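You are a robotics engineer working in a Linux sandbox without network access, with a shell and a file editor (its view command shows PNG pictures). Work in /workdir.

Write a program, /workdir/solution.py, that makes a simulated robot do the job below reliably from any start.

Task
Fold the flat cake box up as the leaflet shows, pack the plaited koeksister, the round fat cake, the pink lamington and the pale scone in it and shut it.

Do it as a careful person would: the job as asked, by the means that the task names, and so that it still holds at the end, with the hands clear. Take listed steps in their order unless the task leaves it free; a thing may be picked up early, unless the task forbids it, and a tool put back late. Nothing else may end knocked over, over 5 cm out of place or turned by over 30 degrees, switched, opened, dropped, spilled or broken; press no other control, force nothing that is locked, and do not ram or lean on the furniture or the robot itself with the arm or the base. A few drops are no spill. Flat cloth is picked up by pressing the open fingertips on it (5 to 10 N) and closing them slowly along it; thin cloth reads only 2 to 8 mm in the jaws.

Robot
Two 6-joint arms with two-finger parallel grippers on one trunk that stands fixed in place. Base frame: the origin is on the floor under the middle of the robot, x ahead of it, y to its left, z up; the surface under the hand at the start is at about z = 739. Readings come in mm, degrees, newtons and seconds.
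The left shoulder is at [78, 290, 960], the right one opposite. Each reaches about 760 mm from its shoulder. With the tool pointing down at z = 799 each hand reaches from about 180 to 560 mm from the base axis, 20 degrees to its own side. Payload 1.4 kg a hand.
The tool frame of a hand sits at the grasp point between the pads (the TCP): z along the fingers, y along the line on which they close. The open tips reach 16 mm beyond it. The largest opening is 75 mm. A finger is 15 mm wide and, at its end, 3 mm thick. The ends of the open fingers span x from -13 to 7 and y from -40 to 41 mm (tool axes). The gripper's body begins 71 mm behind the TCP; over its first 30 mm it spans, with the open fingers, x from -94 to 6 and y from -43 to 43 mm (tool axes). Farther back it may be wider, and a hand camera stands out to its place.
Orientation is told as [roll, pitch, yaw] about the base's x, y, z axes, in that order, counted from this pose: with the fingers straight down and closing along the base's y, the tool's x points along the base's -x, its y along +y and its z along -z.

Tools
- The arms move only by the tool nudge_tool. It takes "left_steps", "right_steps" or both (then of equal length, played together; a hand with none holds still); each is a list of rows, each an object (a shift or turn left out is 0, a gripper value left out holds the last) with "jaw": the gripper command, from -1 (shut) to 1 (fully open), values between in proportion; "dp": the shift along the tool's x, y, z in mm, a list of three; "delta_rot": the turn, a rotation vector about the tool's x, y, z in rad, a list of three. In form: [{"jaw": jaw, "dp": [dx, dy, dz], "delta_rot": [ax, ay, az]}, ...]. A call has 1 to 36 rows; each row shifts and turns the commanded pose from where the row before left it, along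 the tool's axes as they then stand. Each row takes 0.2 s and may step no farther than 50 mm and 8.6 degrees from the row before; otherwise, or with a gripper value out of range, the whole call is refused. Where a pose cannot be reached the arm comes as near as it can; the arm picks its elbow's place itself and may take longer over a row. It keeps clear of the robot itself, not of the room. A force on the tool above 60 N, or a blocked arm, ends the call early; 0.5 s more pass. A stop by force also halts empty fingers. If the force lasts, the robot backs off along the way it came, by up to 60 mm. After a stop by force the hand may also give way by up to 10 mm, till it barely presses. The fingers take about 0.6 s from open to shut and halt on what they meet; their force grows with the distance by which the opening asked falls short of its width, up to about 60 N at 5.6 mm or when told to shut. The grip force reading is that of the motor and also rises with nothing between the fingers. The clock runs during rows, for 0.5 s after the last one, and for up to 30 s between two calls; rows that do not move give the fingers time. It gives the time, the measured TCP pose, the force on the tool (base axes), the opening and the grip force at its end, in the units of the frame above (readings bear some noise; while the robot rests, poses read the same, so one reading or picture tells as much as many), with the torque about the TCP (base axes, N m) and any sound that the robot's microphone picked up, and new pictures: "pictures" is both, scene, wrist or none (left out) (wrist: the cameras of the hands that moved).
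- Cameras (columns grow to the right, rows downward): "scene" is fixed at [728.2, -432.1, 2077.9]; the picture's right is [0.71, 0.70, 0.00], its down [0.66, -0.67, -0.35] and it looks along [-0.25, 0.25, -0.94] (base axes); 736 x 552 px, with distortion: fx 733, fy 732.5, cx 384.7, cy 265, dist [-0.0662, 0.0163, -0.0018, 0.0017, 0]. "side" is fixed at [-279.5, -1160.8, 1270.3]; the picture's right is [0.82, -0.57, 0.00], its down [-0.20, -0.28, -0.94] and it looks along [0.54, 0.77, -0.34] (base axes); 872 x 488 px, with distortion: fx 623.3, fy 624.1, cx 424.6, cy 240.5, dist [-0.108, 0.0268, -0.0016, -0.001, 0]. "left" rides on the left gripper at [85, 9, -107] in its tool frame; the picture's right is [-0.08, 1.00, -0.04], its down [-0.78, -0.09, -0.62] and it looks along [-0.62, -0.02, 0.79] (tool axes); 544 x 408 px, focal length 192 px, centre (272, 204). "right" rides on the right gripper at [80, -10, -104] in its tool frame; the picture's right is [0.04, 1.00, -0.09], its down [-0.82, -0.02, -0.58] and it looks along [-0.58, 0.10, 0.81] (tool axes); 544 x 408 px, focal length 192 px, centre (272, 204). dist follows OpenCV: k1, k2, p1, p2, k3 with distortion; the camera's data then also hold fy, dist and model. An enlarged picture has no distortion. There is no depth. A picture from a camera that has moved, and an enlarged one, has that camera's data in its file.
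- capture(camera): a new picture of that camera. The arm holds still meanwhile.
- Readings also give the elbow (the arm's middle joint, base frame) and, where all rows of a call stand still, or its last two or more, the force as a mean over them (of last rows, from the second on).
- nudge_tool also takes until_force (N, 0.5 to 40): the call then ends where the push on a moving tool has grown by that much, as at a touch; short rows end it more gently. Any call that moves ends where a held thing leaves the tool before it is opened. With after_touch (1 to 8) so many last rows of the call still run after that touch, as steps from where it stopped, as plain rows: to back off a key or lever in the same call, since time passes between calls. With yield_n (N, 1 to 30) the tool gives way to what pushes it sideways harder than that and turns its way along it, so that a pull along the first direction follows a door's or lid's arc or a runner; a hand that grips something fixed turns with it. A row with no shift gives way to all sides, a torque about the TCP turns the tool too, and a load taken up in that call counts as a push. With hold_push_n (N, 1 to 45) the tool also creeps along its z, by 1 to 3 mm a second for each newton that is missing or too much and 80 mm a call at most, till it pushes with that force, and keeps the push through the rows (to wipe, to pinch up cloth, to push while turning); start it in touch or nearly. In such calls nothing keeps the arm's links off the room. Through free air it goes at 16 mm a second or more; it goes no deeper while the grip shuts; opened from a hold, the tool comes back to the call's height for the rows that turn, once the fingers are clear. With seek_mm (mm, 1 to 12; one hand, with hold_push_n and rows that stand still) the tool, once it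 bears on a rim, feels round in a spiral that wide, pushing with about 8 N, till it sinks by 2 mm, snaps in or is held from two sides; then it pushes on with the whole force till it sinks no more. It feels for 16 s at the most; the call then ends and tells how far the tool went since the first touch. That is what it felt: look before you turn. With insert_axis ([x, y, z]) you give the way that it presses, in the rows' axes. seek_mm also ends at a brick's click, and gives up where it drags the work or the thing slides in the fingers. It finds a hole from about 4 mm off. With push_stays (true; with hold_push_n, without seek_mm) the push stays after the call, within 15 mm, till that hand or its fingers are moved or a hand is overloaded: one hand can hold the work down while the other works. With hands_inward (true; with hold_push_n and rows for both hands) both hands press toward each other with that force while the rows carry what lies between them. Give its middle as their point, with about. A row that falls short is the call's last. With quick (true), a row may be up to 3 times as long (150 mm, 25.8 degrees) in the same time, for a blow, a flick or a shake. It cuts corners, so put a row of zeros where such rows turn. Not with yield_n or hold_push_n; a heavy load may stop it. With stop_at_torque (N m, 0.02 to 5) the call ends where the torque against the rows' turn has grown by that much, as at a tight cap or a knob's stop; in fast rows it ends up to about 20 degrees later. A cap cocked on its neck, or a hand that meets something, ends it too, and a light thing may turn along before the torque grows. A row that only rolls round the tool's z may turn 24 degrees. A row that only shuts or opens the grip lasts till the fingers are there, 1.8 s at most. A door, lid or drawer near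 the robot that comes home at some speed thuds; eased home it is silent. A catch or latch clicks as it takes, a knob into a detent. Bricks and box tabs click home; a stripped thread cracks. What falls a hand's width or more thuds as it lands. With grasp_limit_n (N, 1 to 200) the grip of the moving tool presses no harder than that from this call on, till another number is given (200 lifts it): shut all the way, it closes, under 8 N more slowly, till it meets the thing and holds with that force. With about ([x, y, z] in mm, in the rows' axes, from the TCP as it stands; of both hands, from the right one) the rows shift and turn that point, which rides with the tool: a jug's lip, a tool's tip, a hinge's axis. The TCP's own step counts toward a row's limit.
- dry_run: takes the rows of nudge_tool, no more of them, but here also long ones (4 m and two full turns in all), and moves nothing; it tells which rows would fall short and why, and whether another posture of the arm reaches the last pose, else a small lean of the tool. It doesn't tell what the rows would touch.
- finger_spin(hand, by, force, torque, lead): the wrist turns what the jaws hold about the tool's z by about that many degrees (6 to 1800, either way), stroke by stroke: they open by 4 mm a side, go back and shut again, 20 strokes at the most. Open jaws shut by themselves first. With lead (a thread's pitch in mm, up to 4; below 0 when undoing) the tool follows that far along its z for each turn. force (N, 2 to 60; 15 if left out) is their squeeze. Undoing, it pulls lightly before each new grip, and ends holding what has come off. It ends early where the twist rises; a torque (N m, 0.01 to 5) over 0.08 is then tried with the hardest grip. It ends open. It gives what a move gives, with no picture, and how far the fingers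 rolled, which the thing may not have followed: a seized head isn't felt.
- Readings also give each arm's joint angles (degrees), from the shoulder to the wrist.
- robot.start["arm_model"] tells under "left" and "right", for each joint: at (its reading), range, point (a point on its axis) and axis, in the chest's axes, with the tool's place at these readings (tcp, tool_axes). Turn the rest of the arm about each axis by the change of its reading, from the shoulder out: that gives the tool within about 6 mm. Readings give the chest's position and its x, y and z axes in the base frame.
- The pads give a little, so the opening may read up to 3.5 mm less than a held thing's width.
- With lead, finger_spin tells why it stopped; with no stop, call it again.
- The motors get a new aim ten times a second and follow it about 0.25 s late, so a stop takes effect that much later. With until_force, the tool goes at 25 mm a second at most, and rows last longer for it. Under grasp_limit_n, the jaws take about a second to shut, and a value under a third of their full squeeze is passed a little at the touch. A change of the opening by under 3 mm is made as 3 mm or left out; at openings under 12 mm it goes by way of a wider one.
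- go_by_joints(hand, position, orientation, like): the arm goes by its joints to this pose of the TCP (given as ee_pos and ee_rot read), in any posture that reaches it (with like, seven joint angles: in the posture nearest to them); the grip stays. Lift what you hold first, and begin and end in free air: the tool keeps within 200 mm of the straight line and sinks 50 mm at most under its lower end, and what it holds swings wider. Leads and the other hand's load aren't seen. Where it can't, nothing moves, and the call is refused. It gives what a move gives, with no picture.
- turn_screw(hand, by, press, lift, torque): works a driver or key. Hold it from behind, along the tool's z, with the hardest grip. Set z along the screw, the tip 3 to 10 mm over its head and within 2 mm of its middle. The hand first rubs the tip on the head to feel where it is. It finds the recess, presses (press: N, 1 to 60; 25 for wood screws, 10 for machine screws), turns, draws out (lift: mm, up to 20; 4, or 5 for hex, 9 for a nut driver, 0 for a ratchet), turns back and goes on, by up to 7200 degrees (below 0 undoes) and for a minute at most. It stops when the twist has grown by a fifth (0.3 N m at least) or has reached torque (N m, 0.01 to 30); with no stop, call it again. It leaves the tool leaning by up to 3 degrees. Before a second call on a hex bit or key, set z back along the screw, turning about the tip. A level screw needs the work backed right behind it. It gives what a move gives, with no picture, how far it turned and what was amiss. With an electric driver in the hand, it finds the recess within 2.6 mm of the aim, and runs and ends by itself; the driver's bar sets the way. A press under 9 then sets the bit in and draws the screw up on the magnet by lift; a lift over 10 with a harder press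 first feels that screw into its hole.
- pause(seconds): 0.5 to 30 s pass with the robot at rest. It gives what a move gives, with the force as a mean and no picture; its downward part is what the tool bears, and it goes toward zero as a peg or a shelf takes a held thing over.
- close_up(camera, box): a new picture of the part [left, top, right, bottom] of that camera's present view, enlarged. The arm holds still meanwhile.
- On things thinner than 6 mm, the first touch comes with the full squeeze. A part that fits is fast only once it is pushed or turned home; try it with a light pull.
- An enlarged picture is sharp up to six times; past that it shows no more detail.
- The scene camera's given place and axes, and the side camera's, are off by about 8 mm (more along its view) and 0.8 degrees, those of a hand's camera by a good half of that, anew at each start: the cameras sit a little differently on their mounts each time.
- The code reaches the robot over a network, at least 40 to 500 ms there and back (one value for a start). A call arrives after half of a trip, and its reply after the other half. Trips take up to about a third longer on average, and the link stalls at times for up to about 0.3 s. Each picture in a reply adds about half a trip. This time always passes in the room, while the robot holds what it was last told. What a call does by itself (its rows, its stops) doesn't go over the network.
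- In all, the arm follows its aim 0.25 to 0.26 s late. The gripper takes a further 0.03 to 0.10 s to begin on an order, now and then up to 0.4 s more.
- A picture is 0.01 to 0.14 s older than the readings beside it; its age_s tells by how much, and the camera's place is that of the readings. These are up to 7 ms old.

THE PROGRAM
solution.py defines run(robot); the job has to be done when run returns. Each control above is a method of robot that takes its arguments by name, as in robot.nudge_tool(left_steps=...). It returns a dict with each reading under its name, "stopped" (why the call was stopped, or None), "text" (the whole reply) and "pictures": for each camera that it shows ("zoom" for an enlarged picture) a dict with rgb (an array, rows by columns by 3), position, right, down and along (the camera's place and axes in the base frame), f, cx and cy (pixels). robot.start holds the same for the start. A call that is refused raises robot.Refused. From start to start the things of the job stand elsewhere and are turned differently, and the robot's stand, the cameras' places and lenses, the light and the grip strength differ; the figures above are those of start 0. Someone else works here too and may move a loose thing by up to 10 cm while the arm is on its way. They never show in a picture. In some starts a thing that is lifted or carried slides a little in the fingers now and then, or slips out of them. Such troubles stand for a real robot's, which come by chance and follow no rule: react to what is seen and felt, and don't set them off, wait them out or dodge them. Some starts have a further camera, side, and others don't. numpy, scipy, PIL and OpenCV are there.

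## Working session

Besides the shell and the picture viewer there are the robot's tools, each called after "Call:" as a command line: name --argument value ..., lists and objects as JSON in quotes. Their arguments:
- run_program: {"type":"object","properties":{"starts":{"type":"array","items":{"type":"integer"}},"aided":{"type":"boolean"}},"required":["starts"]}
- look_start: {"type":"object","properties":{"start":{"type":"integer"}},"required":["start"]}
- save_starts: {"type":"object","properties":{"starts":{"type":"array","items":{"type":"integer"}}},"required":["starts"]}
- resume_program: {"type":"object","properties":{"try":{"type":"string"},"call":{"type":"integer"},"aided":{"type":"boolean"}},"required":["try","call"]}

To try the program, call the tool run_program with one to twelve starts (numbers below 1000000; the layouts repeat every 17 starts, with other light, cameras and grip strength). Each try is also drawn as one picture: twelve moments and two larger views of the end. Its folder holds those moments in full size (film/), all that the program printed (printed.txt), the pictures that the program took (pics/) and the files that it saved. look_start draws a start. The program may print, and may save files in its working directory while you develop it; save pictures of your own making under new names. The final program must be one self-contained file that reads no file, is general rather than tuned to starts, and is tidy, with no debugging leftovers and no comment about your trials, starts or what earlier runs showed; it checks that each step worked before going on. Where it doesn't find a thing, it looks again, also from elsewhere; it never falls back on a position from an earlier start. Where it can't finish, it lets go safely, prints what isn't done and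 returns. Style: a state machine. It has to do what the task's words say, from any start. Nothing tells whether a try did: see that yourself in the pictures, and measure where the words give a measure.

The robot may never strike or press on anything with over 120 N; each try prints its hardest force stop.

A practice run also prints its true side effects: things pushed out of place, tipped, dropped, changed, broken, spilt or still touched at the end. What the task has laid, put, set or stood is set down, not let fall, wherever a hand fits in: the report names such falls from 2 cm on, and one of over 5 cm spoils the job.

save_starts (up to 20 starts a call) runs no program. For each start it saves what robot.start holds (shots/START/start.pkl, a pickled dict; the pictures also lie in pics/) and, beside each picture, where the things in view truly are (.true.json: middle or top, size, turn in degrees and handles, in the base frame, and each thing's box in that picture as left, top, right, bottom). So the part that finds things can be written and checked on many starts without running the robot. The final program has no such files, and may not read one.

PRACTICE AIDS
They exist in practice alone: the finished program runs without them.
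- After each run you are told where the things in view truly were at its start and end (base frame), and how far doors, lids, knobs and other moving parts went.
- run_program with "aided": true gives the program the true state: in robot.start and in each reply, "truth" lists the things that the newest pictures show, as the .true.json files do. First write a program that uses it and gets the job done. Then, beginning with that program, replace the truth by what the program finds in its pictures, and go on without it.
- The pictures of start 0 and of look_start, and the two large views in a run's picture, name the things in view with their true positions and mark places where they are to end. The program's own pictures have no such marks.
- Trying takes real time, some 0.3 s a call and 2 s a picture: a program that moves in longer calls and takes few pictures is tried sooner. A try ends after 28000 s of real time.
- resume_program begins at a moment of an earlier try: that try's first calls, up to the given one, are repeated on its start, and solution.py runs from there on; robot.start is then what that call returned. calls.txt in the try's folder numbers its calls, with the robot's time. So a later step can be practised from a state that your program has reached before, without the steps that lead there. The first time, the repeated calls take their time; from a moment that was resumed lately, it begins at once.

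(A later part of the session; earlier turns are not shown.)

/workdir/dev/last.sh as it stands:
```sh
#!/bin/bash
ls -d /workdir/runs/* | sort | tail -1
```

```bash
cd /workdir; cat dev/k7_job.py dev/x5.py dev/dbg.py; cat dev/mk.sh dev/res.py dev/lg.sh dev/ll.sh dev/lf.sh dev/off.py
```

```text
# ---------------------------------------------------------------- the job

FOLDING_PLACE, PACKING_PLACE = (418.0, -250.0), (400.0, -140.0)
WALLS, WINGS = ("near side", "far side"), ("far wing", "near wing")
EARS = ("far back ear", "near back ear", "near front ear", "far front ear")


class Job:
    """The state machine. Each state is a method that does one step, checks it, and gives the next state."""

    def __init__(self, robot):
        self.rig = Rig(robot)
        self.left, self.right = self.rig.left, self.rig.right
        self.box = Box(pose(p=(*FOLDING_PLACE, TABLE_Z)))
        self.folds = self.box.folds
        self.room = Room(self.rig, self.box)
        self.hands, self.packer = Hands(self.rig, self.room, self.box), Packer(self.rig, self.room)
        self.corner = self.place = self.tray_home = None

    # ---- looking

    def stand_aside(self, points, arms=None):
        for arm in arms or (self.right, self.left):
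            step = self.room.lookout(arm, points)
            if np.abs(arm.aim_at(step) - arm.aim).max() > 8:
                self.room.go(arm, step, grasp_limit_n=FULL_GRIP)

    def see_blank(self):
        """Find the flat blank anew; tells whether it lies as it was thought to."""
        self.stand_aside(self.box.points())
        view = self.rig.look("scene", self.box.points(110))
        camera = fit_camera_to_blank(view, inv(search_blank(view, self.box.pose[2, 3])[0]) @ view.pose, level=True)
        if camera is None:
            raise Trouble("the flat box isn't to be seen")
        before, self.box.pose = self.box.pose, view.pose @ inv(camera)
        log('blank',self.box.pose[:3,3],bearing(self.box.pose[:,0]))
        return np.less(gap(before, self.box.pose), (1.5, 0.5)).all()

    def see_box(self, arms=None):
        arms = arms or (self.right, self.left)
        self.stand_aside(self.box.points(), arms)
        track(self.box, [self.rig.look(name, self.box.points(40)) for name in ("scene", *(arm.side for arm in arms))])

    def see_cakes(self):
        """Find the tray and the cakes anew; where the scene camera misses a cake, the hands' cameras look too."""
        z, fixtures = self.box.pose[2, 3], self.room.fixtures
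        around = np.concatenate([apply(fixtures["tray"].pose, lifted(outline_samples(rectangle(TRAY_SIZE + more), 50)[0], 20))
                                 for more in (-90, 0, 200)] + [apply(self.box.pose, lifted(outline_samples(rectangle(140), 30)[0], 20))])
        self.stand_aside(around)
        cakes = []
        for name in ("scene", *SIDES):
            view = self.rig.look(name, around + 60 * unit(around - around.mean(0)))
            if name == "scene":
                fixtures["tray"] = find_tray(view, z)
            cakes += [cake for cake in find_cakes(view, z + CARD, around.min(0) - 150, around.max(0) + 150)
                      if all(gap(cake.pose, known.pose)[0] > 30 for known in cakes)]
            if len(cakes) >= len(CAKE_SEATS):
                break
        for name in [name for name in fixtures if isinstance(name, int)]:
            del fixtures[name]
        for k, cake in enumerate(cakes):
            on_tray = (np.abs(apply(inv(fixtures["tray"].pose), cake.pose[:3, 3])) < fixtures["tray"].half).all()
            cake.pose[2, 3] = z + (TRAY_FLOOR if on_tray else CARD)
            fixtures[k] = cake_block(cake)
        return cakes

    # ---- states

    def look_over(self):
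        self.stand_aside(np.array(list(itertools.product(range(270, 700, 70), range(-560, 400, 80), [TABLE_Z]))))
        scene, whole = self.rig.cameras["scene"], self.rig.look("scene")
        self.box.pose = search_blank(whole, TABLE_Z)[0]
        view = self.rig.look("scene", self.box.points(45))
        camera = fit_camera_to_blank(view, inv(self.box.pose) @ view.pose)
        if camera is None:
            raise Trouble("the flat box isn't to be seen")
        seen = view.pose @ inv(camera)
        self.box.pose = pose(turn(Z, bearing(seen[:, 0])), (*seen[:2, 3], (2 * TABLE_Z + seen[2, 3]) / 3))
        whole.pose = scene.pose = self.box.pose @ camera
        whole.palette = scene.palette = Palette.of_blank(view, camera)
        self.corner, self.room.fixtures = find_fixtures(whole, self.box.pose[2, 3])
        self.place = Place(self.box, self.room.fixtures, self.corner, FOLDING_PLACE, (-137, 0))
        log('place',self.place.pose[:3,3],bearing(self.place.pose[:,0]))
        return self.learn_right

    def learn(self, arm, count):
        """Have an arm see the blank from so many places; what it saw while the blank was moved doesn't count."""
        kept = list(arm.sightings)
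        survey(self.room, arm, self.place.pose[:3, 3], count - len(kept))
        if not self.see_blank():
            arm.sightings = kept
            fit_arm(arm)
        return len(arm.sightings) >= 0.7 * count

    def learn_right(self):
        return self.learn_left if self.learn(self.right, 12) else self.learn_right

    def learn_left(self):
        return self.fold_sides if self.learn(self.left, 10) else self.learn_left

    def put_in_place(self, walls):
        """Slide the box to its place by one of the walls, if it has to be; tells whether it was."""
        walls = [name for name in walls if self.folds[name] > 53]
        if not walls or self.place.suits(self.box.pose):
            return False
        first_that_works(walls, lambda name: self.hands.slide(self.right, name, self.place.pose))
        self.see_box()
        return True

    def stand_up(self, names):
        """Take the panel that is furthest on one step toward standing upright; tells whether all stand."""
        def step(name):
            if self.folds[name] < 53:
                self.hands.pry(self.right, name)
            else:
                self.hands.flatten(self.right, name, 170 if self.folds[name] > 66 else 130, 6)

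        names = sorted((name for name in names if self.folds[name] < 90), key=lambda name: -round(self.folds[name] / 10))
        if names:
            first_that_works(names, step)
            self.see_box()
        return not names

    def fold_sides(self):
        return self.fold_ears if not self.put_in_place(WALLS) and self.stand_up(WALLS) else self.fold_sides

    def fold_ears(self):
        if self.put_in_place(WALLS):
            return self.fold_ears
        for name in EARS:
            if self.folds[name] < 85:
                self.hands.swing_ear(self.right, name, 158, 6)
                self.see_box()
                return self.fold_ears
        return self.fold_front

    def fold_front(self):
        if self.folds["top"] > 70 and self.folds["front"] + self.folds["top"] + self.folds["inner"] > 262:
            self.place = Place(self.box, self.room.fixtures, self.corner, PACKING_PLACE, (-124.5, -220))
            log('place',self.place.pose[:3,3],bearing(self.place.pose[:,0]))
            return self.fold_wings
        if self.folds["front"] < 8 and self.hands.slope("top") < 55:
            self.hands.pry(self.right, "top")
        elif self.folds["front"] < 42:
            self.hands.pry(self.right, "front")
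        else:
            self.hands.tuck(self.right)
            self.see_box()
            self.rig.move(self.right, self.hands.press_top(self.right))
        self.see_box()
        return self.fold_front

    def fold_wings(self):
        return self.raise_back if not self.put_in_place(("front", *WALLS)) and self.stand_up(WINGS) else self.fold_wings

    def raise_back(self):
        if self.folds["back"] > 18:
            return self.pack
        if self.folds["flap"] < 38:
            self.hands.pry(self.right, "flap")
        else:
            out = self.hands.hold_front(self.left)
            self.hands.raise_lid(self.right)
            self.rig.move(self.left, out[:1] * 3 + out[1:], opening=36, grasp_limit_n=FULL_GRIP)
        self.see_box()
        return self.raise_back

    def pack(self):
        loose = dict(enumerate(self.see_cakes()))
        seats = []
        for kind, place in CAKE_SEATS:
            seat = self.box.pose @ pose(p=(*place, CARD))
            on_it = [k for k, cake in loose.items() if cake.kind == kind and gap(cake.pose, seat)[0] < 20]
            if on_it:
                del loose[on_it[0]]
            else:
                seats.append((kind, seat))
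        if not seats:
            return self.put_tray_back
        moves = [(k, seat) for (kind, seat), (k, cake) in itertools.product(seats, loose.items()) if cake.kind == kind]
        if not moves:
            raise Trouble("the %s isn't to be seen" % seats[0][0])
        for arm, (k, seat) in itertools.product((self.left, self.right), moves):
            block = self.room.fixtures.pop(k)
            holds = self.packer.plan(arm, loose[k], seat)
            if holds:
                self.packer.carry(arm, loose[k], *holds)
                self.see_box()
                return self.pack
            self.room.fixtures[k] = block
        tray = self.room.fixtures["tray"].pose
        self.tray_home = tray if self.tray_home is None else self.tray_home
        self.packer.shift_tray(self.left, shifted(tray, 70 * unit((ARM_FOOT["left"] - tray[:3, 3]) * (1, 1, 0))))
        return self.pack

    def put_tray_back(self):
        tray = self.room.fixtures["tray"].pose
        if self.tray_home is not None:
            home = min((self.tray_home, self.tray_home @ slid((0, 0, 180))), key=lambda T: gap(T, tray)[1])
            if np.greater(gap(tray, home), (20, 10)).any():
                self.packer.shift_tray(self.left, home)
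                self.see_cakes()
                return self.put_tray_back
        return self.shut

    def shut(self):
        hands, left, right = self.hands, self.left, self.right
        out = hands.pin_front(left)
        stance = hands.lower_lid(right)
        self.rig.move(left, out, 12)
        self.folds.update(back=88.0, lid=66.0)
        self.see_box([left])
        out = hands.tuck_flap(left)
        stance.frame = hands.crease_frame("back")
        hands.roll_lid(right, stance, (74, 79, 82))
        self.rig.guide(left, out, 60)
        hands.roll_lid(right, stance, (85, 88, 91, 93))
        self.rig.wait(4)
        self.rig.move(right, [Step(shifted(right.pose, (0, -0.4 * up, up))) for up in (0, 5, 15, 40)], 12)
        self.folds.update(back=88.0, lid=92.0, flap=88.0)
        self.see_box()
        return None


def first_that_works(names, step):
    """Take the step for the first of the names at which the hand can get."""
    for name in names[:-1]:
        try:
            return step(name)
        except OutOfReach:
            continue
    return step(names[-1])
if 'track' in globals(): _track0=track
def track(box,views):
    _REC[-1]['look']=dict(prior=(box.pose.copy(),dict(box.folds)),W=job.W,views=[(v.pose,v.palette.card,v.palette.table) for v in views],true=(job.W@true_box(),true_folds()),
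        fresh=[_SHORT[k[14:]] for k,t in _TRUTH.items() if k[14:] in _SHORT and t.get('n',0)>_N[0]-len(views)-2])
    z=box.pose[2,3];box.pose=job.W@true_box();box.pose[2,3]=z;box.folds.update(true_folds())
def main(robot):
    global job
    if not _STATE: job=Job(robot);job.next='look_over';job.count={}
    job.count={};bad=0
    while job.next:
        n=job.next;job.count[n]=job.count.get(n,0)+1
        if job.count[n]>LIMIT.get(n,4) or bad>2: print('gave up',n);break
        try: s=getattr(job,n)();job.next=s and s.__name__;bad=0
        except Trouble as e: log('TROUBLE',e);print(n,'trouble:',e);bad+=1
        if n=='look_over' and _TRUTH: job.W=job.box.pose@inv(true_box());log('W',apply(job.W,true_box()[:3,3])-true_box()[:3,3],bearing(job.W[:,0]))
        mark(n if job.next!=n else f'{n}{job.count[n]}')
        if n==STOP and job.next!=n: break
LIMIT={'fold_sides':14,'fold_ears':8,'fold_front':11,'fold_wings':14,'raise_back':7,'pack':10};STOP=None

import pickle as _pk, io as _io, base64 as _b64, zlib as _zl, time as _tm
np.set_printoptions(suppress=True, linewidth=200, precision=1)
_LOG=[];_REC=[];_TRUTH={};_MARKS={};_N=[0];_CAMS={};_STATE=None
def log(*a):
    t=' '.join(f'{x:.1f}' if isinstance(x,float) else str(x) for x in a)
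    if t.startswith('  ') and _LOG: _LOG[-1]+=t[1:]
    else: _LOG.append(t)
def flush():
    open('log.txt','w').write('\n'.join(_LOG)+'\n');_pk.dump(_REC,open('rec.pkl','wb'));_pk.dump(_MARKS,open('marks.pkl','wb'))
_SHORT={'front wall':'front','wall top':'top','inner wall':'inner','back wall':'back','lid':'lid','lid flap':'flap','right side':'near side','left side':'far side','right front ear':'near front ear','left front ear':'far front ear','right back ear':'near back ear','left back ear':'far back ear','right lid wing':'near wing','left lid wing':'far wing'}
_AB={'near side':'nS','far side':'fS','near front ear':'nFE','far front ear':'fFE','near back ear':'nBE','far back ear':'fBE','front':'F','top':'T','inner':'I','back':'B','lid':'L','near wing':'nW','far wing':'fW','flap':'Fl'}
_call0=Rig.call
def true_box():
    b=_TRUTH['flat cake box'];return pose(turn(Z,b['yaw']-180),np.array(b['centre'])-[0,0,1.5])
def true_folds():
    f={v:_TRUTH['flat cake box '+k]['now'] for k,v in _SHORT.items() if 'flat cake box '+k in _TRUTH}
    if 'lid' in f and _TRUTH['flat cake box lid'].get('n',0)>_TRUTH.get('flat cake box back wall',{}).get('n',-1):
        p=apply(inv(true_box()),_TRUTH['flat cake box lid']['centre']);a=f['lid']
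        f['back']=round(np.degrees(np.arctan2(p[2]-1.5,-81.5-p[1])-np.arctan2(76*sind(a),51.2+76*cosd(a))),1)
    return f
_SHOWN={}
def _call(self,tool,**kw):
    r=_call0(self,tool,**kw);_N[0]+=1
    tr={t['name']:dict(t,n=_N[0]) for t in (r.get('truth') or [])};_TRUTH.update(tr)
    _REC.append(dict(n=_N[0],t=r.get('t'),tool=tool,kw={k:v for k,v in kw.items() if 'steps' not in k},truth=dict(_TRUTH),fresh=list(tr),text=r['text'],arms={s:dict(q=a.q,aim=a.aim,lead=a.lead,pose=a.pose,mount=a.mount,force=a.force,width=a.width,errors=a.errors) for s,a in self.arms.items()}))
    if tool not in('capture','close_up'):
        s=f"#{_N[0]} t{r['t']:.0f}"
        B=true_box() if 'flat cake box' in _TRUTH else job.box.pose if getattr(globals().get('job'),'box',None) else np.eye(4)
        for h,a in self.arms.items():
            if h+'_steps' in kw or kw.get('hand')==h: s+=f" {h[0]}{apply(inv(B)@a.pose,TIP).round().astype(int)} F{(a.force@B[:3,:3]).round().astype(int)} w{a.width:.0f}"+(f" g{a.grip:.0f}" if a.grip>1 else '')
        if 'flat cake box' in tr:
            b=tr['flat cake box'];u=f" |{b['centre'][0]:.0f},{b['centre'][1]:.0f} y{wrap(b['yaw']-180):.0f}"+(f" TILT{b['tilt']}" if b.get('tilt') else '')
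            if _SHOWN.get('box')!=u: s+=u;_SHOWN['box']=u
        for k,v in true_folds().items():
            if abs(v-_SHOWN.get(k,0))>0.9: s+=f" {_AB[k]}{v:.0f}";_SHOWN[k]=v
        if r['stopped']: s+=' STOP:'+str(r['stopped'])[:60]
        for l in r['text'].split('\n'):
            if 'sound' in l or 'heard' in l or 'short' in l: s+=' !'+l[:80]
        log(' '.join(s.split()).replace('[ ','['))
    return r
Rig.call=_call
def mark(label):
    class P(_pk.Pickler):
        def persistent_id(s,o):
            if o is job.rig.robot: return ('robot',)
            if o is job.rig.reply: return ('reply',)
            if isinstance(o,type) and o.__module__==__name__: return ('class',o.__name__)
            if isinstance(o,np.ndarray) and o.ndim==3 and o.size>100000: return ('zeros',o.shape)
    f=_io.BytesIO();P(f).dump((job,_TRUTH,_CAMS,_N[0]));_MARKS[label]=(_N[0],_b64.b64encode(_zl.compress(f.getvalue())).decode());log('==',label,_N[0],'cpu',_tm.process_time());flush()
def restore(robot):
    global job
    class U(_pk.Unpickler):
        def persistent_load(s,p): return robot if p[0]=='robot' else robot.start if p[0]=='reply' else globals()[p[1]] if p[0]=='class' else np.zeros(p[1],np.float32)
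    job,t,c,_N[0]=U(_io.BytesIO(_zl.decompress(_b64.b64decode(_STATE)))).load();_TRUTH.update(t);_CAMS.update(c)
    for a in job.rig.arms.values():
        if 'left_ee_pos' in robot.start: a.note(robot.start)
def snap(cam='side',at=(0,0,30),size=420):
    v=_CAMS[cam];p=apply(true_box() if _TRUTH else job.box.pose,at);c=v.project(p);h=size/2*v.focal[0]/np.linalg.norm(p-v.pose[:3,3]);S=np.array(v.rgb.shape[1::-1]);d=h*S/S[0]
    c=np.clip(c,d,S-d);return job.rig.look(cam,np.r_[c-d,c+d])
def run(robot):
    import traceback
    try:
        if _STATE: restore(robot)
        else: _CAMS.update({k:View(v) for k,v in robot.start['pictures'].items()})
        _TRUTH.update({t['name']:t for t in (robot.start.get('truth') or [])})
        main(robot)
    except Exception: log(traceback.format_exc());print(traceback.format_exc()[-300:])
    finally:
        try: mark('end')
        finally: flush()
#!/bin/bash
# dev/mk.sh exp.py : build solution.py from library + debug hooks + experiment (defines main(robot))
cd /workdir; cat dev/k[0-9]*_*.py dev/dbg.py "$@" > solution.py; python3 -m py_compile solution.py
#!/usr/bin/env python3
# dev/res.py RUNPREFIX label : append the state at that mark to solution.py, print try and call
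import sys,glob,pickle,os
d=sorted(glob.glob('/workdir/runs/'+sys.argv[1].replace(':','_start')+'*'))[0];n,s=pickle.load(open(d+'/marks.pkl','rb'))[sys.argv[2]]
open('/workdir/solution.py','a').write(f'\n_STATE={s!r}\n');print(os.path.basename(d),n,len(s))
#!/bin/bash
cd /workdir; d=$(dev/last.sh); [ -n "$1" ] && d=$(ls -d runs/${1/:/_start}*|head -1); sed -E 's/ t[0-9]+ / /' $d/log.txt
#!/bin/bash
/workdir/dev/lg.sh $1 | grep -v stance | sed -E 's/ w0 g[0-9]+//' | grep -v '^ *[~^]*$' | cut -c1-150
#!/bin/bash
/workdir/dev/lg.sh $1 | grep -v stance | grep -E ' (nS|fS|[nf][FB]E|F|T|I|B|L|nW|fW|Fl)-?[0-9]+|^[^#]|\||!|STOP'
import glob,json,pickle,time,sys,os
for _f in sorted(glob.glob('/workdir/dev/k[0-9]*_*.py')): exec(compile(open(_f).read(),_f,'exec'))
from PIL import Image
np.set_printoptions(suppress=True,linewidth=170,precision=2)
def loadpic(p):
    c=json.load(open(p+'.json'));c['rgb']=np.array(Image.open(p+'.png').convert('RGB'));return c
def truth(s):
    T={}
    for f in glob.glob(f'/workdir/shots/{s}/pics/*.true.json'):
        for t in json.load(open(f))['things']: T[t['name']]=t
    return T
def start(s): return pickle.load(open(f'/workdir/shots/{s}/start.pkl','rb'))
def montage(ims,n,w,out='/workdir/pics/m.png',g=0.75):
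    ims=[cv2.resize(np.clip(i,0,255).astype(np.uint8),(w,int(w*i.shape[0]/i.shape[1])),interpolation=cv2.INTER_AREA) for i in ims]
    h=max(i.shape[0] for i in ims);W=np.zeros((h*((len(ims)+n-1)//n),n*w,3),np.uint8)
    for k,i in enumerate(ims): W[(k//n)*h:(k//n)*h+i.shape[0],(k%n)*w:(k%n+1)*w]=i
    Image.fromarray((255*(W/255)**g).astype(np.uint8)).save(out)
def rundir(d):
    d=str(d).replace(':','_start');return sorted(glob.glob(f'/workdir/runs/{d}*'))[0]
def loadrun(d):
    """records of a run; those with a picture get 'pic' (path) """
    d=rundir(d)
    R=pickle.load(open(d+'/rec.pkl','rb'));fs=sorted(f[:-4] for f in glob.glob(d+'/pics/*.png'))
    rs=[r for r in R if r['tool'] in('capture','close_up')]
    for r,f in zip(rs[::-1],fs[::-1]): r['pic']=f
    return R
def tbox(b): return pose(turn(Z,b['yaw']-180),np.array(b['centre'])-[0,0,1.5])
def loadstate(run,label):
    """job at a mark of a run (classes from the current library)"""
    import io,base64,zlib
    d=rundir(run);n,s=pickle.load(open(d+'/marks.pkl','rb'))[label]
    class J: pass
    class U(pickle.Unpickler):
        def persistent_load(s,p): return None if p[0] in('robot','reply') else globals().get(p[1],J) if p[0]=='class' else np.zeros(p[1],np.float32)
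    return U(io.BytesIO(zlib.decompress(base64.b64decode(s)))).load()[0]
def log(*a): pass
def why(room,arm,step,without=()):
    aim,m=arm.joints(step);o=room.rig.other(arm);nb=o.balls(o.q,o.width);b=arm.balls(aim,step.opening or 0);body=b[2*len(FINGER_BALLS):]
    bl=room.blocks(without)
    return f"q{aim.round().astype(int)} m{m:.0f} plat{arm.body_gap(b):.0f} oth{ball_gap(b,nb):.0f} blk{block_gap(body,bl):.0f} tab{(body[:,2]-body[:,3]).min()-room.box.pose[2,3]:.0f}"
```

```bash
cd /workdir; dev/mk.sh dev/x5.py && cat dev/fake.py && timeout 300 python3 dev/fake.py 2>&1 | tail -20; df -h . | tail -1; du -sh runs
```

```text
"""Offline smoke test: runs solution.py against a robot that tracks perfectly and touches nothing."""
import runpy,pickle,sys,numpy as np,glob,json,os,copy
from scipy.spatial.transform import Rotation as Ro
s=int(sys.argv[1]) if len(sys.argv)>1 else 4
class Robot:
    class Refused(Exception): pass
    lim=200
    def __init__(r):
        r.start=pickle.load(open(f'/workdir/shots/{s}/start.pkl','rb'));r.start['truth']=[t for f in glob.glob(f'/workdir/shots/{s}/pics/*.true.json') for t in json.load(open(f))['things']]
        r.s=dict(r.start);r.s.update(text='',stopped=None)
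    def nudge_tool(r,**k):
        D=np.diag([-1.,1,-1]);r.s=dict(r.s);r.lim=k.get('grasp_limit_n',r.lim)
        for h in('left','right'):
            for row in k.get(h+'_steps',[]):
                assert np.linalg.norm(row['dp'])<=50*(3 if k.get('quick') else 1) and np.degrees(np.linalg.norm(row['delta_rot']))<=8.6*(3 if k.get('quick') else 1),row
                R=Ro.from_euler('xyz',r.s[h+'_ee_rot'],degrees=True).as_matrix()@D
                r.s[h+'_ee_pos']=r.s[h+'_ee_pos']+R@row['dp'];r.s[h+'_ee_rot']=Ro.from_matrix(R@Ro.from_rotvec(row['delta_rot']).as_matrix()@D).as_euler('xyz',degrees=True)
                r.s[h+'_width']=(row['jaw']+1)*37.5 or 50*(r.lim==10);r.s['t']+=.2
        r.s['t']+=.7;return r.s
    def pause(r,seconds): r.s['t']+=seconds;return r.s
    def capture(r,camera): return r.s
    def close_up(r,camera,box): return dict(r.s,pictures={'zoom':r.s['pictures'][camera]})
os.makedirs('/tmp/fake',exist_ok=True);os.chdir('/tmp/fake')
g={'__name__':'sol'};exec(compile(open('/workdir/solution.py').read(),'/workdir/solution.py','exec'),g);rb=Robot()
if g.get('_STATE'):
    st=rb.start;rb.start={};g['restore'](rb)
    for h,a in g['job'].rig.arms.items():
        rb.s[h+'_ee_pos']=a.command[:3,3];rb.s[h+'_ee_rot']=Ro.from_matrix(a.command[:3,:3]@np.diag([-1.,1,-1])).as_euler('xyz',degrees=True)
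    rb.s['truth']=list(g['_TRUTH'].values());rb.start=rb.s
g['run'](rb)
gave up learn_right
/dev/vda        252G  1.9G   80G   3% /
381M	runs
```

Call:
run_program --starts '[4,1,9]' --aided true

```text
start 4: the program ran to its end; ended at 164 s after 88 calls; force stops 0; side effects: cake box is still touched; cake box right side is still touched; picture: runs/048_start4/film.png
truly, at the start (base frame, mm): flat cake box middle [428.0, -132.0, 735.0], turned -179.0 degrees; plaited koeksister middle [394.0, 350.0, 748.0], turned -134.0 degrees; flat cake box inside top [428.0, -134.0, 737.0], turned -179.0 degrees; round fat cake middle [446.0, 316.0, 752.0], turned 173.0 degrees; pink lamington middle [529.0, 281.0, 751.0], turned 37.0 degrees; pale scone middle [607.0, 281.0, 752.0], turned 91.0 degrees; flat cake box right front ear middle [314.0, -28.0, 735.0], turned to -0.0 degrees (shut 90.0, open 0.0); flat cake box right side middle [316.0, -135.0, 735.0], turned to 0.0 degrees (shut 90.0, open 0.0); flat cake box front wall middle [425.0, -25.0, 735.0], turned to -0.0 degrees (shut 90.0, open 0.0); flat cake box wall top middle [425.0, 4.0, 735.0], turned to -0.0 degrees (shut 90.0, open 0.0); flat cake box inner wall middle [424.0, 32.0, 735.0], turned to -0.0 degrees (shut 90.0, open 0.0); flat cake box right back ear middle [319.0, -242.0, 735.0], turned to 0.0 degrees (shut 90.0, open 0.0); flat cake box back wall middle [431.0, -239.0, 735.0], turned to -0.0 degrees (shut 90.0, open 0.0); flat cake box left front ear middle [537.0, -22.0, 735.0], turned to -0.0 degrees (shut 90.0, open 0.0); flat cake box left side middle [540.0, -129.0, 735.0], turned to 0.0 degrees (shut 90.0, open 0.0); enamel cake tray middle [509.0, 306.0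, 740.0], turned -106.0 degrees
truly, at the end (base frame, mm): flat cake box middle [421.0, -131.0, 735.0], turned -178.0 degrees; plaited koeksister middle [394.0, 350.0, 748.0], turned -134.0 degrees; flat cake box inside top [421.0, -133.0, 737.0], turned -178.0 degrees; round fat cake middle [446.0, 316.0, 752.0], turned 173.0 degrees; pink lamington middle [529.0, 281.0, 751.0], turned 37.0 degrees; pale scone middle [607.0, 281.0, 752.0], turned 91.0 degrees; flat cake box right side middle [317.0, -135.0, 754.0], turned to 46.1 degrees (shut 90.0, open 0.0); flat cake box right back ear middle [321.0, -242.0, 754.0], turned to 0.0 degrees (shut 90.0, open 0.0); flat cake box right front ear middle [313.0, -27.0, 754.0], turned to 0.0 degrees (shut 90.0, open 0.0); flat cake box back wall middle [425.0, -238.0, 735.0], turned to 0.0 degrees (shut 90.0, open 0.0); flat cake box front wall middle [417.0, -24.0, 735.0], turned to 0.0 degrees (shut 90.0, open 0.0); flat cake box wall top middle [416.0, 5.0, 735.0], turned to -0.0 degrees (shut 90.0, open 0.0); flat cake box inner wall middle [415.0, 33.0, 735.0], turned to -0.0 degrees (shut 90.0, open 0.0); flat cake box left side middle [533.0, -127.0, 735.0], turned to 0.0 degrees (shut 90.0, open 0.0); flat cake box right lid wing middle [327.0, -347.0, 735.0], turned to 0.0 degrees (shut 90.0, open 0.0); flat cake box lid middle [429.0, -340.0, 735.0], turned to -0.0 degrees (shut 90.0, open 0.0)
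truly, parts that move: flat cake box right front ear turns from 90 (shut) to 0 (open) degrees: -0 at the start, -0 to -0 on the way, 0 at the end; flat cake box right side turns from 90 (shut) to 0 (open) degrees: 0 at the start, 0 to 84.2 on the way, 46.1 at the end; flat cake box front wall turns from 90 (shut) to 0 (open) degrees: -0 at the start, -0 to -0 on the way, 0 at the end; flat cake box wall top turns from 90 (shut) to 0 (open) degrees: -0 at the start, -0 to -0 on the way, -0 at the end; flat cake box inner wall turns from 90 (shut) to 0 (open) degrees: -0 at the start, -0 to -0 on the way, -0 at the end; flat cake box right back ear turns from 90 (shut) to 0 (open) degrees: 0 at the start, 0 to 0 on the way, 0 at the end; flat cake box back wall turns from 90 (shut) to 0 (open) degrees: -0 at the start, -0 to -0 on the way, 0 at the end; flat cake box left front ear turns from 90 (shut) to 0 (open) degrees: -0 at the start, -0 to -0 on the way, -0 at the end
fold_sides trouble: the right arm can't reach [ 376. -147.  766.]
fold_sides trouble: the right arm can't reach [ 375. -147.  766.]
fold_sides trouble: the right arm can't reach [ 375. -147.  766.]
gave up fold_sides

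start 1: the program ran to its end; ended at 183 s after 108 calls; force stops 0; side effects: cake box is still touched; cake box right side is still touched; picture: runs/048_start1/film.png
truly, at the start (base frame, mm): flat cake box middle [426.0, -342.0, 749.0], turned -172.0 degrees; plaited koeksister middle [651.0, 99.0, 761.0], turned -180.0 degrees; flat cake box inside top [427.0, -344.0, 751.0], turned -172.0 degrees; round fat cake middle [747.0, -108.0, 766.0], turned -147.0 degrees; pink lamington middle [719.0, -52.0, 766.0], turned -142.0 degrees; pale scone middle [674.0, 20.0, 766.0], turned 75.0 degrees; flat cake box right front ear middle [301.0, -251.0, 749.0], turned to -0.0 degrees (shut 90.0, open 0.0); flat cake box front wall middle [412.0, -236.0, 749.0], turned to -0.0 degrees (shut 90.0, open 0.0); flat cake box wall top middle [408.0, -207.0, 749.0], turned to -0.0 degrees (shut 90.0, open 0.0); flat cake box inner wall middle [404.0, -179.0, 749.0], turned to -0.0 degrees (shut 90.0, open 0.0); flat cake box right side middle [315.0, -358.0, 749.0], turned to 0.0 degrees (shut 90.0, open 0.0); flat cake box left front ear middle [523.0, -220.0, 749.0], turned to -0.0 degrees (shut 90.0, open 0.0); flat cake box right back ear middle [330.0, -463.0, 749.0], turned to 0.0 degrees (shut 90.0, open 0.0); flat cake box left side middle [538.0, -327.0, 749.0], turned to 0.0 degrees (shut 90.0, open 0.0); flat cake box back wall middle [441.0, -448.0, 749.0], turned to -0.0 degrees (shut 90.0, open 0.0); flat cake box left back ear middle [552.0, -433.0, 749.0], turned to 0.0 degrees (shut 90.0, open 0.0)
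truly, at the end (base frame, mm): flat cake box middle [435.0, -265.0, 749.0], turned 180.0 degrees; plaited koeksister middle [651.0, 99.0, 761.0], turned -180.0 degrees; flat cake box inside top [435.0, -267.0, 751.0], turned 180.0 degrees; round fat cake middle [747.0, -108.0, 766.0], turned -147.0 degrees; pink lamington middle [719.0, -52.0, 766.0], turned -142.0 degrees; pale scone middle [674.0, 20.0, 766.0], turned 75.0 degrees; flat cake box right side middle [351.0, -265.0, 775.0], turned to 96.2 degrees (shut 90.0, open 0.0); flat cake box right back ear middle [351.0, -371.0, 774.0], turned to -0.9 degrees (shut 90.0, open 0.0); flat cake box right front ear middle [351.0, -157.0, 775.0], turned to -0.8 degrees (shut 90.0, open 0.0); flat cake box back wall middle [435.0, -372.0, 749.0], turned to 0.0 degrees (shut 90.0, open 0.0); flat cake box front wall middle [435.0, -158.0, 749.0], turned to 0.1 degrees (shut 90.0, open 0.0); flat cake box wall top middle [435.0, -129.0, 749.0], turned to -0.0 degrees (shut 90.0, open 0.0); flat cake box left side middle [547.0, -265.0, 749.0], turned to 0.0 degrees (shut 90.0, open 0.0); flat cake box inner wall middle [435.0, -100.0, 749.0], turned to -0.0 degrees (shut 90.0, open 0.0); flat cake box left back ear middle [547.0, -372.0, 749.0], turned to 0.0 degrees (shut 90.0, open 0.0); flat cake box left front ear middle [547.0, -158.0, 749.0], turned to 0.1 degrees (shut 90.0, open 0.0)
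truly, parts that move: flat cake box right front ear turns from 90 (shut) to 0 (open) degrees: -0 at the start, -4.2 to -0 on the way, -0.8 at the end; flat cake box front wall turns from 90 (shut) to 0 (open) degrees: -0 at the start, -0 to 0.1 on the way, 0.1 at the end; flat cake box wall top turns from 90 (shut) to 0 (open) degrees: -0 at the start, -0 to -0 on the way, -0 at the end; flat cake box inner wall turns from 90 (shut) to 0 (open) degrees: -0 at the start, -0 to -0 on the way, -0 at the end; flat cake box right side turns from 90 (shut) to 0 (open) degrees: 0 at the start, 0 to 136.6 on the way, 96.2 at the end; flat cake box left front ear turns from 90 (shut) to 0 (open) degrees: -0 at the start, -0 to 0.1 on the way, 0.1 at the end; flat cake box right back ear turns from 90 (shut) to 0 (open) degrees: 0 at the start, -4.1 to 0 on the way, -0.9 at the end; flat cake box left side turns from 90 (shut) to 0 (open) degrees: 0 at the start, 0 to 0 on the way, 0 at the end
learn_right trouble: the right arm can't reach [470.  27. 822.]
fold_sides trouble: the right arm can't reach [ 370. -249.  768.]
fold_sides trouble: the right arm can't reach [ 370. -249.  768.]
fold_sides trouble: the right arm can't reach [ 370. -249.  768.]
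gave up fold_sides

start 9: the program ran to its end; ended at 783 s after 402 calls; force stops 0; side effects: none; picture: runs/048_start9/film.png
truly, at the start (base frame, mm): flat cake box middle [323.0, -163.0, 738.0], turned 175.0 degrees; plaited koeksister middle [558.0, 93.0, 752.0], turned 124.0 degrees; flat cake box inside top [323.0, -165.0, 740.0], turned 175.0 degrees; round fat cake middle [331.0, 75.0, 754.0], turned -180.0 degrees; pink lamington middle [393.0, 84.0, 755.0], turned 104.0 degrees; pale scone middle [469.0, 88.0, 754.0], turned 149.0 degrees; flat cake box left side middle [434.0, -174.0, 738.0], turned to 0.0 degrees (shut 90.0, open 0.0); flat cake box front wall middle [333.0, -56.0, 738.0], turned to -0.0 degrees (shut 90.0, open 0.0); flat cake box back wall middle [313.0, -270.0, 738.0], turned to -0.0 degrees (shut 90.0, open 0.0); flat cake box left front ear middle [444.0, -67.0, 738.0], turned to -0.0 degrees (shut 90.0, open 0.0); flat cake box left back ear middle [424.0, -280.0, 738.0], turned to 0.0 degrees (shut 90.0, open 0.0); flat cake box wall top middle [336.0, -28.0, 738.0], turned to -0.0 degrees (shut 90.0, open 0.0); flat cake box right side middle [211.0, -153.0, 738.0], turned to 0.0 degrees (shut 90.0, open 0.0); flat cake box inner wall middle [338.0, 1.0, 738.0], turned to -0.0 degrees (shut 90.0, open 0.0); flat cake box right front ear middle [221.0, -46.0, 738.0], turned to -0.0 degrees (shut 90.0, open 0.0); flat cake box right back ear middle [201.0, -259.0, 738.0], turned to 0.0 degrees (shut 90.0, open 0.0)
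truly, at the end (base frame, mm): flat cake box middle [430.0, -430.0, 738.0], turned -173.0 degrees; plaited koeksister middle [558.0, 93.0, 752.0], turned 124.0 degrees; flat cake box inside top [430.0, -431.0, 740.0], turned -173.0 degrees; round fat cake middle [331.0, 75.0, 754.0], turned -180.0 degrees; pink lamington middle [393.0, 84.0, 755.0], turned 104.0 degrees; pale scone middle [469.0, 88.0, 754.0], turned 149.0 degrees; flat cake box right side middle [344.0, -439.0, 764.0], turned to 91.9 degrees (shut 90.0, open 0.0); flat cake box right back ear middle [382.0, -515.0, 763.0], turned to 88.0 degrees (shut 90.0, open 0.0); flat cake box right front ear middle [365.0, -359.0, 763.0], turned to 91.0 degrees (shut 90.0, open 0.0); enamel cake tray middle [448.0, 88.0, 743.0], turned 86.0 degrees; flat cake box right lid wing middle [353.0, -652.0, 738.0], turned to 0.1 degrees (shut 90.0, open 0.0); flat cake box inner wall middle [416.0, -309.0, 782.0], turned to 92.8 degrees (shut 90.0, open 0.0); flat cake box back wall middle [442.0, -536.0, 738.0], turned to -0.0 degrees (shut 90.0, open 0.0); flat cake box front wall middle [418.0, -325.0, 748.0], turned to 21.7 degrees (shut 90.0, open 0.0); flat cake box wall top middle [415.0, -298.0, 759.0], turned to 8.2 degrees (shut 90.0, open 0.0); flat cake box left back ear middle [496.0, -501.0, 763.0], turned to 89.0 degrees (shut 90.0, open 0.0)
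truly, parts that move: flat cake box left side turns from 90 (shut) to 0 (open) degrees: 0 at the start, 0 to 162 on the way, 91.1 at the end; flat cake box front wall turns from 90 (shut) to 0 (open) degrees: -0 at the start, -0.1 to 91.5 on the way, 21.7 at the end; flat cake box back wall turns from 90 (shut) to 0 (open) degrees: -0 at the start, -1.7 to 1.3 on the way, -0 at the end; flat cake box left front ear turns from 90 (shut) to 0 (open) degrees: -0 at the start, -78.9 to 151.7 on the way, 87.1 at the end; flat cake box left back ear turns from 90 (shut) to 0 (open) degrees: 0 at the start, -78.9 to 153.6 on the way, 89 at the end; flat cake box wall top turns from 90 (shut) to 0 (open) degrees: -0 at the start, -0 to 19 on the way, 8.2 at the end; flat cake box right side turns from 90 (shut) to 0 (open) degrees: 0 at the start, 0 to 160.4 on the way, 91.9 at the end; flat cake box inner wall turns from 90 (shut) to 0 (open) degrees: -0 at the start, -0.1 to 154.5 on the way, 92.8 at the end
gave up fold_front
```

```bash
cd /workdir; dev/lg.sh 048:4 | cut -c1-170 | tail -42; echo; dev/lg.sh 048:1 | cut -c1-170 | tail -42
```

```text
fit left [1.  0.3 1.1 0.7 1.1 1.5 2.1 1.1 0.8 0.8] 3
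#57 l[-174 266 210] F[6 0 2] w75 rim 366 369
blank [ 440.8 -145.8  740.5] 1.5
== learn_left 58 cpu 5.4
stance near side 14.0 [-86.5   0.    0. ] [-10.   0.   0.]
#59 r[-98 -14 31] F[-2 -2 0] w75
#60 r[-98 -17 9] F[0 -1 22] w75
#61 r[-91 -17 9] F[1 0 23] w63 g6 |426,-132 y2
#62 r[-90 -17 12] F[-2 3 24] w61 g10 |425,-132 y2 nS8
#63 r[-88 -17 33] F[-1 1 22] w56 g10 |426,-132 y2 nS51
#64 t115
#65 r[-103 -12 45] F[4 1 -2] w75 |425,-132 y2 nS26
#66 r[-119 -176 284] F[2 3 2] w75
== fold_sides1 69 cpu 5.7
stance near side 14.0 [-86.5  -0.    0. ] [-10.   0.   0.]
#70 r[-91 -16 52] F[0 -1 1] w75
#71 r[-92 -18 9] F[0 -2 24] w75
#72 r[-85 -20 9] F[1 0 21] w62 g7 |425,-131 y2
#73 r[-79 -19 30] F[-9 -3 22] w48 g7 nS84
#74 t136
#75 r[-98 -16 67] F[5 3 -2] w75 nS46
#76 r[-118 -179 210] F[2 2 0] w75
== fold_sides2 79 cpu 6.1
stance near side 14.0 [-86.5   0.    0. ] [-10.   0.   0.]
#80 r[-80 -14 68] F[-4 -4 1] w75
#81 r[-81 -18 9] F[1 -1 24] w74
#82 r[-74 -19 8] F[1 1 24] w62 g12 |423,-131 y2
TROUBLE the right arm can't reach [ 376. -147.  766.]
== fold_sides3 82 cpu 6.1
stance near side 14.0 [-86.5   0.    0. ] [-10.   0.   0.]
#83 r[-79 -15 66] F[0 -1 -4] w75
#84 r[-78 -17 9] F[-1 -1 24] w75
#85 r[-73 -19 9] F[0 -1 23] w64 g13
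TROUBLE the right arm can't reach [ 375. -147.  766.]
== fold_sides4 85 cpu 6.2
stance near side 14.0 [-86.5   0.    0. ] [-10.   0.   0.]
#86 r[-77 -14 68] F[1 1 -2] w75 |422,-131 y2
#87 r[-78 -17 9] F[1 -1 23] w75
#88 r[-71 -18 9] F[-2 -1 22] w65 g7 |421,-131 y2
TROUBLE the right arm can't reach [ 375. -147.  766.]
== fold_sides5 88 cpu 6.2
== end 88 cpu 6.2

#73 |434,-342 y7 nS66
#74 r[-143 15 49] F[2 1 0] w75 |434,-343 y7 nS35
#75 r[-193 -16 179] F[1 1 -2] w75
== fold_sides2 78 cpu 6.6
stance near side 14.0 [-86.5  -0.    0. ] [-10.   0.   0.]
#79 r[-121 17 44] F[-1 -1 3] w75
#80 r[-125 16 -8] F[-3 0 25] w74
#81 r[-116 18 -8] F[-4 0 26] w57 g3 |433,-343 y8 nS46
#82 r[-105 18 -7] F[-4 1 26] w39 g2 nS68
#83 r[-99 18 -6] F[-2 0 26] w25 g9 nS85
#84 r[-93 17 5] F[-9 1 24] w14 g7 nS136 nFE-2 nBE-2
#85 nS137 nFE-4 nBE-4
#86 r[-127 19 60] F[2 0 0] w75 nS77 nFE-1 nBE-1
#87 r[-191 -14 182] F[1 0 0] w75
== fold_sides3 90 cpu 6.9
stance near side 14.0 [-86.5   0.    0. ] [ 9.4 -0.  -3.4]
#91 r[-113 11 74] F[0 0 0] w44
#92 r[-118 13 28] F[-5 -1 2] w44
#93 r[-110 10 27] F[-1 0 1] w2 g34 |428,-344 y7 nS85
#94 r[-112 8 27] F[-2 0 0] w2 g34 |434,-265 y0
#95 r[-113 7 74] F[-2 0 -3] w44 nS77
#96 r[-189 85 182] F[-1 -3 -1] w75
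== fold_sides4 99 cpu 7.2
stance near side 14.0 [-86.5   0.    0. ] [-10.   0.   0.]
#100 r[-89 15 66] F[-3 0 0] w75
#101 r[-89 13 5] F[0 0 24] w74
#102 r[-85 13 15] F[-4 0 26] w66 nS97
TROUBLE the right arm can't reach [ 370. -249.  768.]
== fold_sides5 102 cpu 7.3
stance near side 14.0 [-86.5   0.    0. ] [-10.   0.   0.]
#103 r[-93 13 66] F[1 0 0] w75 |435,-265 y0 nS77
#104 r[-91 12 5] F[2 0 24] w74
#105 r[-86 11 15] F[-8 1 25] w66 nS97
TROUBLE the right arm can't reach [ 370. -249.  768.]
== fold_sides6 105 cpu 7.3
stance near side 14.0 [-86.5   0.    0. ] [-10.   0.   0.]
#106 r[-95 13 66] F[5 0 1] w75 nS77
#107 r[-90 12 5] F[-1 -1 23] w74
#108 r[-86 11 15] F[-4 0 25] w66 nS96
TROUBLE the right arm can't reach [ 370. -249.  768.]
== fold_sides7 108 cpu 7.4
== end 108 cpu 7.4
```

```bash
cd /workdir; dev/lf.sh 048:9 | cut -c1-150 | tail -150
```

```text
#132 r[-114 -17 42] F[6 3 -2] w75 nS25
== fold_sides7 136 cpu 7.8
#139 r[-97 -23 5] F[-1 -1 24] w62 g10 |412,-229 y0
#140 r[-90 -21 25] F[-10 -1 22] w48 g5 nS83
#141 |419,-230 y-1 nS126
#142 r[-121 -21 64] F[3 1 -2] w75 nS66
== fold_sides8 146 cpu 8.2
#149 r[54 -17 22] F[0 -2 24] w58 fS113
#150 r[46 -17 16] F[0 -3 27] w37 fS140
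#151 r[44 -18 14] F[6 1 23] w26 g4 fS153 fFE-50 fBE-50
#152 |412,-230 y-1 fS162 fFE-79 fBE-79
#153 r[74 -18 74] F[-7 0 -1] w75 |413,-230 y-1 fS96 fFE-44 fBE-44
== fold_sides9 157 cpu 8.5
#160 r[-71 -21 12] F[-2 1 23] w65 |412,-229 y-1 nS74
#161 r[-65 -20 25] F[-9 -1 24] w53 nS105
#162 r[-58 -20 20] F[-7 1 22] w36 nS124
#164 r[-83 -20 74] F[0 0 -2] w75 nS70
== fold_sides10 168 cpu 8.9
#171 r[-67 -20 23] F[-8 -2 22] w60 nS96
#172 r[-55 -20 20] F[-5 0 22] w36 nS130
#173 r[-56 -20 18] F[-6 0 25] w22 g6 nS147 nFE-22 nBE-22
#174 nS149 nFE-30 nBE-31
#175 r[-88 -18 73] F[2 1 -1] w75 |411,-229 y-1 nS88 nFE-14 nBE-14
== fold_sides11 179 cpu 9.3
#182 r[-58 -20 27] F[-10 -1 24] w63 |411,-228 y-1 nS105
#183 r[-47 -20 20] F[-6 0 24] w37 nS138
#184 r[-48 -20 16] F[-9 0 24] w18 g6 |412,-228 y-1 nS159 nFE-69 nBE-69
#185 nS160 nFE-77 nBE-77
#186 r[-82 -20 74] F[1 0 -2] w75 nS95 nFE-43 nBE-43
== fold_sides12 190 cpu 9.6
== fold_sides 190 cpu 9.7
#192 r[97 -132 36] F[5 1 -1] w50 |412,-229 y-1 fBE-41
#193 r[101 -134 36] F[-2 0 1] w2 g55 |410,-226 y-2 fS89 fBE-16
#194 r[75 -131 37] F[5 0 13] w2 g55 |410,-226 y-3 fBE26
#195 r[54 -110 37] F[-7 1 14] w2 g55 fBE69
#196 r[54 -79 37] F[1 0 15] w2 g55 fBE112
#197 r[73 -57 37] F[-3 0 14] w2 g55 |410,-225 y-3 fBE154
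#199 r[50 -94 36] F[-5 -1 -1] w2 g55 fBE91
== fold_ears1 204 cpu 10.1
#207 r[-97 -139 37] F[0 1 0] w2 g55 |407,-216 y-1 nS89 nBE-17
#208 r[-65 -133 37] F[2 2 13] w2 g55 |406,-217 y-1 nBE26
#209 r[-43 -111 37] F[0 2 12] w2 g55 |405,-217 y-1 nBE68
#210 r[-42 -80 38] F[-1 2 14] w2 g55 |404,-217 y-1 TILT1 nBE111
#211 r[-65 -57 37] F[0 2 15] w2 g55 |404,-216 y0 TILT1 B1 nBE154
#212 |403,-217 y0 TILT1
#213 r[-38 -98 38] F[5 1 -3] w2 g55 |397,-217 y1 TILT1 B0 nBE88
#214 r[-39 -98 74] F[0 1 -5] w36 |397,-218 y1
== fold_ears2 218 cpu 10.6
#220 r[-97 98 38] F[-3 -3 -1] w50 nFE-39
#221 r[-96 101 36] F[0 0 0] w2 g55 |396,-220 y1 nFE-15
#222 r[-65 97 35] F[1 1 12] w2 g55 |396,-220 y1 TILT1 F1 nFE27
#223 r[-45 75 36] F[2 1 11] w2 g54 nS91 nFE70
#224 r[-46 44 37] F[-1 -1 10] w2 g55 |396,-220 y0 nFE113
#225 r[-67 20 37] F[2 3 15] w2 g55 nFE157
#227 r[-41 59 37] F[-6 -3 0] w2 g55 |390,-219 y1 TILT1 nFE93
#228 r[-42 59 74] F[1 0 -2] w36 |391,-219 y1
== fold_ears3 232 cpu 11.0
#234 r[93 99 38] F[10 3 -2] w50 |389,-218 y1 fFE-38
#235 r[93 99 38] F[-1 0 -1] w2 g55 |392,-221 y3 fFE-7
#236 r[68 94 39] F[2 -1 14] w2 g56 fFE33
#237 r[53 73 39] F[2 0 14] w2 g55 fFE74
#238 r[54 47 38] F[0 2 14] w2 g55 fS91 fFE115
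#239 r[70 27 38] F[3 2 14] w2 g55 |394,-226 y6 fFE151
#240 |394,-227 y6
#241 r[50 63 39] F[10 2 -4] w2 g55 fS90 fFE88
== fold_ears4 246 cpu 11.5
#249 r[-86 -12 38] F[1 0 0] w2 g34 |393,-227 y6
#250 r[-84 -11 38] F[-2 -1 0] w2 g34 |415,-232 y0 nS90
== fold_ears5 255 cpu 11.8
== fold_ears 255 cpu 11.8
#257 r[4 142 7] F[-1 -1 21] w75 F-0
#258 r[6 136 7] F[-2 0 21] w67 g10 |415,-230 y0 nFE92
#259 r[6 137 10] F[0 1 22] w66 g8 T4 I4
#260 r[3 136 27] F[2 5 21] w51 |413,-236 y-1 T5 I7 nS92 fS91 nFE86
#261 |412,-235 y-2 nS91 nFE85
#262 r[5 158 51] F[3 0 -1] w75 |411,-236 y-2 nS92 nFE86
== fold_front1 266 cpu 12.4
#269 r[9 136 7] F[0 1 21] w66 g12 |411,-233 y-2
#270 r[3 132 28] F[-4 2 26] w54 g5 |411,-237 y-2 T19 I40 fS92 fFE90 fBE90
#272 r[9 153 55] F[1 0 -2] w75 |410,-238 y-1 T6 I18
== fold_front2 276 cpu 12.8
#279 r[8 134 7] F[1 1 21] w62 g11 |410,-234 y-1
#280 r[2 125 26] F[-1 2 24] w46 g2 |411,-234 y-1 T15 I70
#281 |409,-241 y-1 T9 I118 nFE81
#282 r[8 159 68] F[0 -1 -2] w75 |408,-242 y-1 T6 I61
== fold_front3 286 cpu 13.1
#288 r[1 113 7] F[-3 -1 21] w75 |409,-263 y-2 T5 I48
#289 r[1 105 7] F[0 3 22] w58 |410,-259 y-2 T9 I63
#290 r[2 98 8] F[0 1 21] w46 g9 |410,-258 y-2 T11 I79
#291 r[2 98 9] F[0 1 22] w46 g8 F2 T15 I78
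#292 r[-1 85 16] F[-1 2 21] w14 |410,-262 y-2 F0 T19 I149 nS90
#293 T17 I154
#294 r[2 121 46] F[0 0 -2] w75 T8 I87
== fold_front4 298 cpu 13.6
#301 r[6 87 7] F[0 1 21] w69 g12 |410,-261 y-2 I90
#302 r[6 86 10] F[0 2 21] w69 g9 F6 T9 I92
#303 r[1 85 31] F[0 6 20] w58 g5 |410,-264 y-2 F44 T12 I93 nS88 nFE86 fFE89
#304 |410,-268 y-2 F40 T14 I99
#305 r[6 108 46] F[-3 -2 -1] w75 F15 T7 I88
== fold_front5 309 cpu 14.1
#312 r[7 87 7] F[2 0 21] w65 g12 |410,-266 y-2
#313 r[2 81 30] F[-1 4 23] w57 g7 F63 T8 nFE87
#315 r[6 99 62] F[0 -1 -3] w75 |410,-265 y-2 F32
== fold_front6 319 cpu 14.5
#322 r[4 78 6] F[0 3 22] w63 g10 |411,-262 y-2
#323 r[3 68 24] F[-4 4 28] w42 g13 F91 T17 I80 nFE112 fFE112
#325 r[4 90 77] F[-4 -2 -1] w75 F50 T7 nFE92 fFE89
== fold_front7 329 cpu 14.9
#331 r[-14 96 75] F[2 1 0] w45 |411,-265 y-2 I84
#332 r[-14 94 69] F[1 2 0] w52 |411,-277 y-2 I97
#333 r[-15 89 57] F[-1 -1 2] w55 |411,-284 y-2 F53 T10 I110
#334 r[-14 84 54] F[1 1 7] w47 I111 nS90 nFE93
#335 r[-14 85 49] F[-6 -2 14] w33 g2 |413,-284 y-2 TILT2 F50 B-2 nFE89
#336 r[-14 106 17] F[1 1 3] w0 |410,-307 y-1 TILT1 F1 I138 nS91 nFE87
#337 r[-14 104 12] F[1 1 3] w0 T11 I153
#338 r[-14 104 12] F[0 1 3] w0 I154
#339 r[-14 103 12] F[2 1 4] w0 T13
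#340 r[-15 104 12] F[0 -1 7] w0 T15
#341 r[-15 105 13] F[0 -1 8] w0 |409,-304 y-2 TILT1 T13 nS92 nFE88
#343 r[-12 134 38] F[2 0 5] w70 |413,-312 y-2 F0 T12 I150 B-0
#344 r[-12 145 101] F[0 0 -3] w70 |414,-345 y1 F15 T8 I93
== fold_front8 355 cpu 15.7
#358 r[5 86 6] F[1 1 22] w64 g7 |414,-342 y1
#359 r[5 82 32] F[0 7 22] w56 g7 |414,-343 y1 F62
#361 r[3 99 62] F[-1 0 -1] w75 |416,-341 y1 F24
== fold_front9 365 cpu 16.1
#368 r[5 83 7] F[-4 1 24] w61 g4 |416,-338 y1 F26
#369 r[8 75 7] F[-4 2 24] w43 g8 |415,-337 y1 F49
#370 r[7 72 25] F[-7 9 28] w39 g9 |418,-339 y2 F92 T18 I72 fS91 nFE116 fFE116
#371 |419,-339 y3
#372 r[3 95 70] F[0 0 -2] w75 |420,-337 y2 F49 T8 I78 nFE92 fFE89
== fold_front10 376 cpu 16.5
#378 r[5 97 74] F[3 2 0] w44 |420,-340 y2 I86
#379 r[6 94 69] F[1 1 0] w51 |420,-351 y3 F50 I97
#380 r[6 89 58] F[0 0 2] w54 |420,-357 y3 F52 T9 I112
#381 r[6 85 55] F[-4 -1 9] w48 |426,-362 y2
#382 r[6 87 47] F[-6 0 14] w32 |435,-364 y1 TILT4 B-2 fFE88
#383 r[-4 122 10] F[0 0 0] w0 g25 |426,-397 y7 F18 T8 I93 B-0 fFE87
#384 r[-8 124 4] F[0 0 10] w0 g26 |426,-399 y7
#385 r[-7 129 5] F[-1 -1 9] w0 g25 |426,-403 y7
#386 r[-7 136 5] F[-3 0 9] w0 g25 |427,-409 y7 F19 I99
#387 r[-6 139 5] F[-4 -2 10] w0 g25 |426,-412 y7 I108
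#388 r[-4 144 6] F[-6 -3 11] w0 g25 |425,-417 y7 F16 T9 I119
#389 r[-5 144 6] F[-2 -4 6] w0 g26 F17 I114
#390 r[-1 173 29] F[-5 2 7] w70 |427,-420 y7 F15 T10 I125
#391 r[9 155 101] F[-1 1 -3] w70 |431,-430 y6 F22 T8 I93
#397 r[-5 64 48] F[3 0 21] w60 |430,-430 y7
#398 r[1 63 83] F[-2 2 -2] w60 nFE91
== fold_front11 402 cpu 17.2
== end 402 cpu 17.2
```

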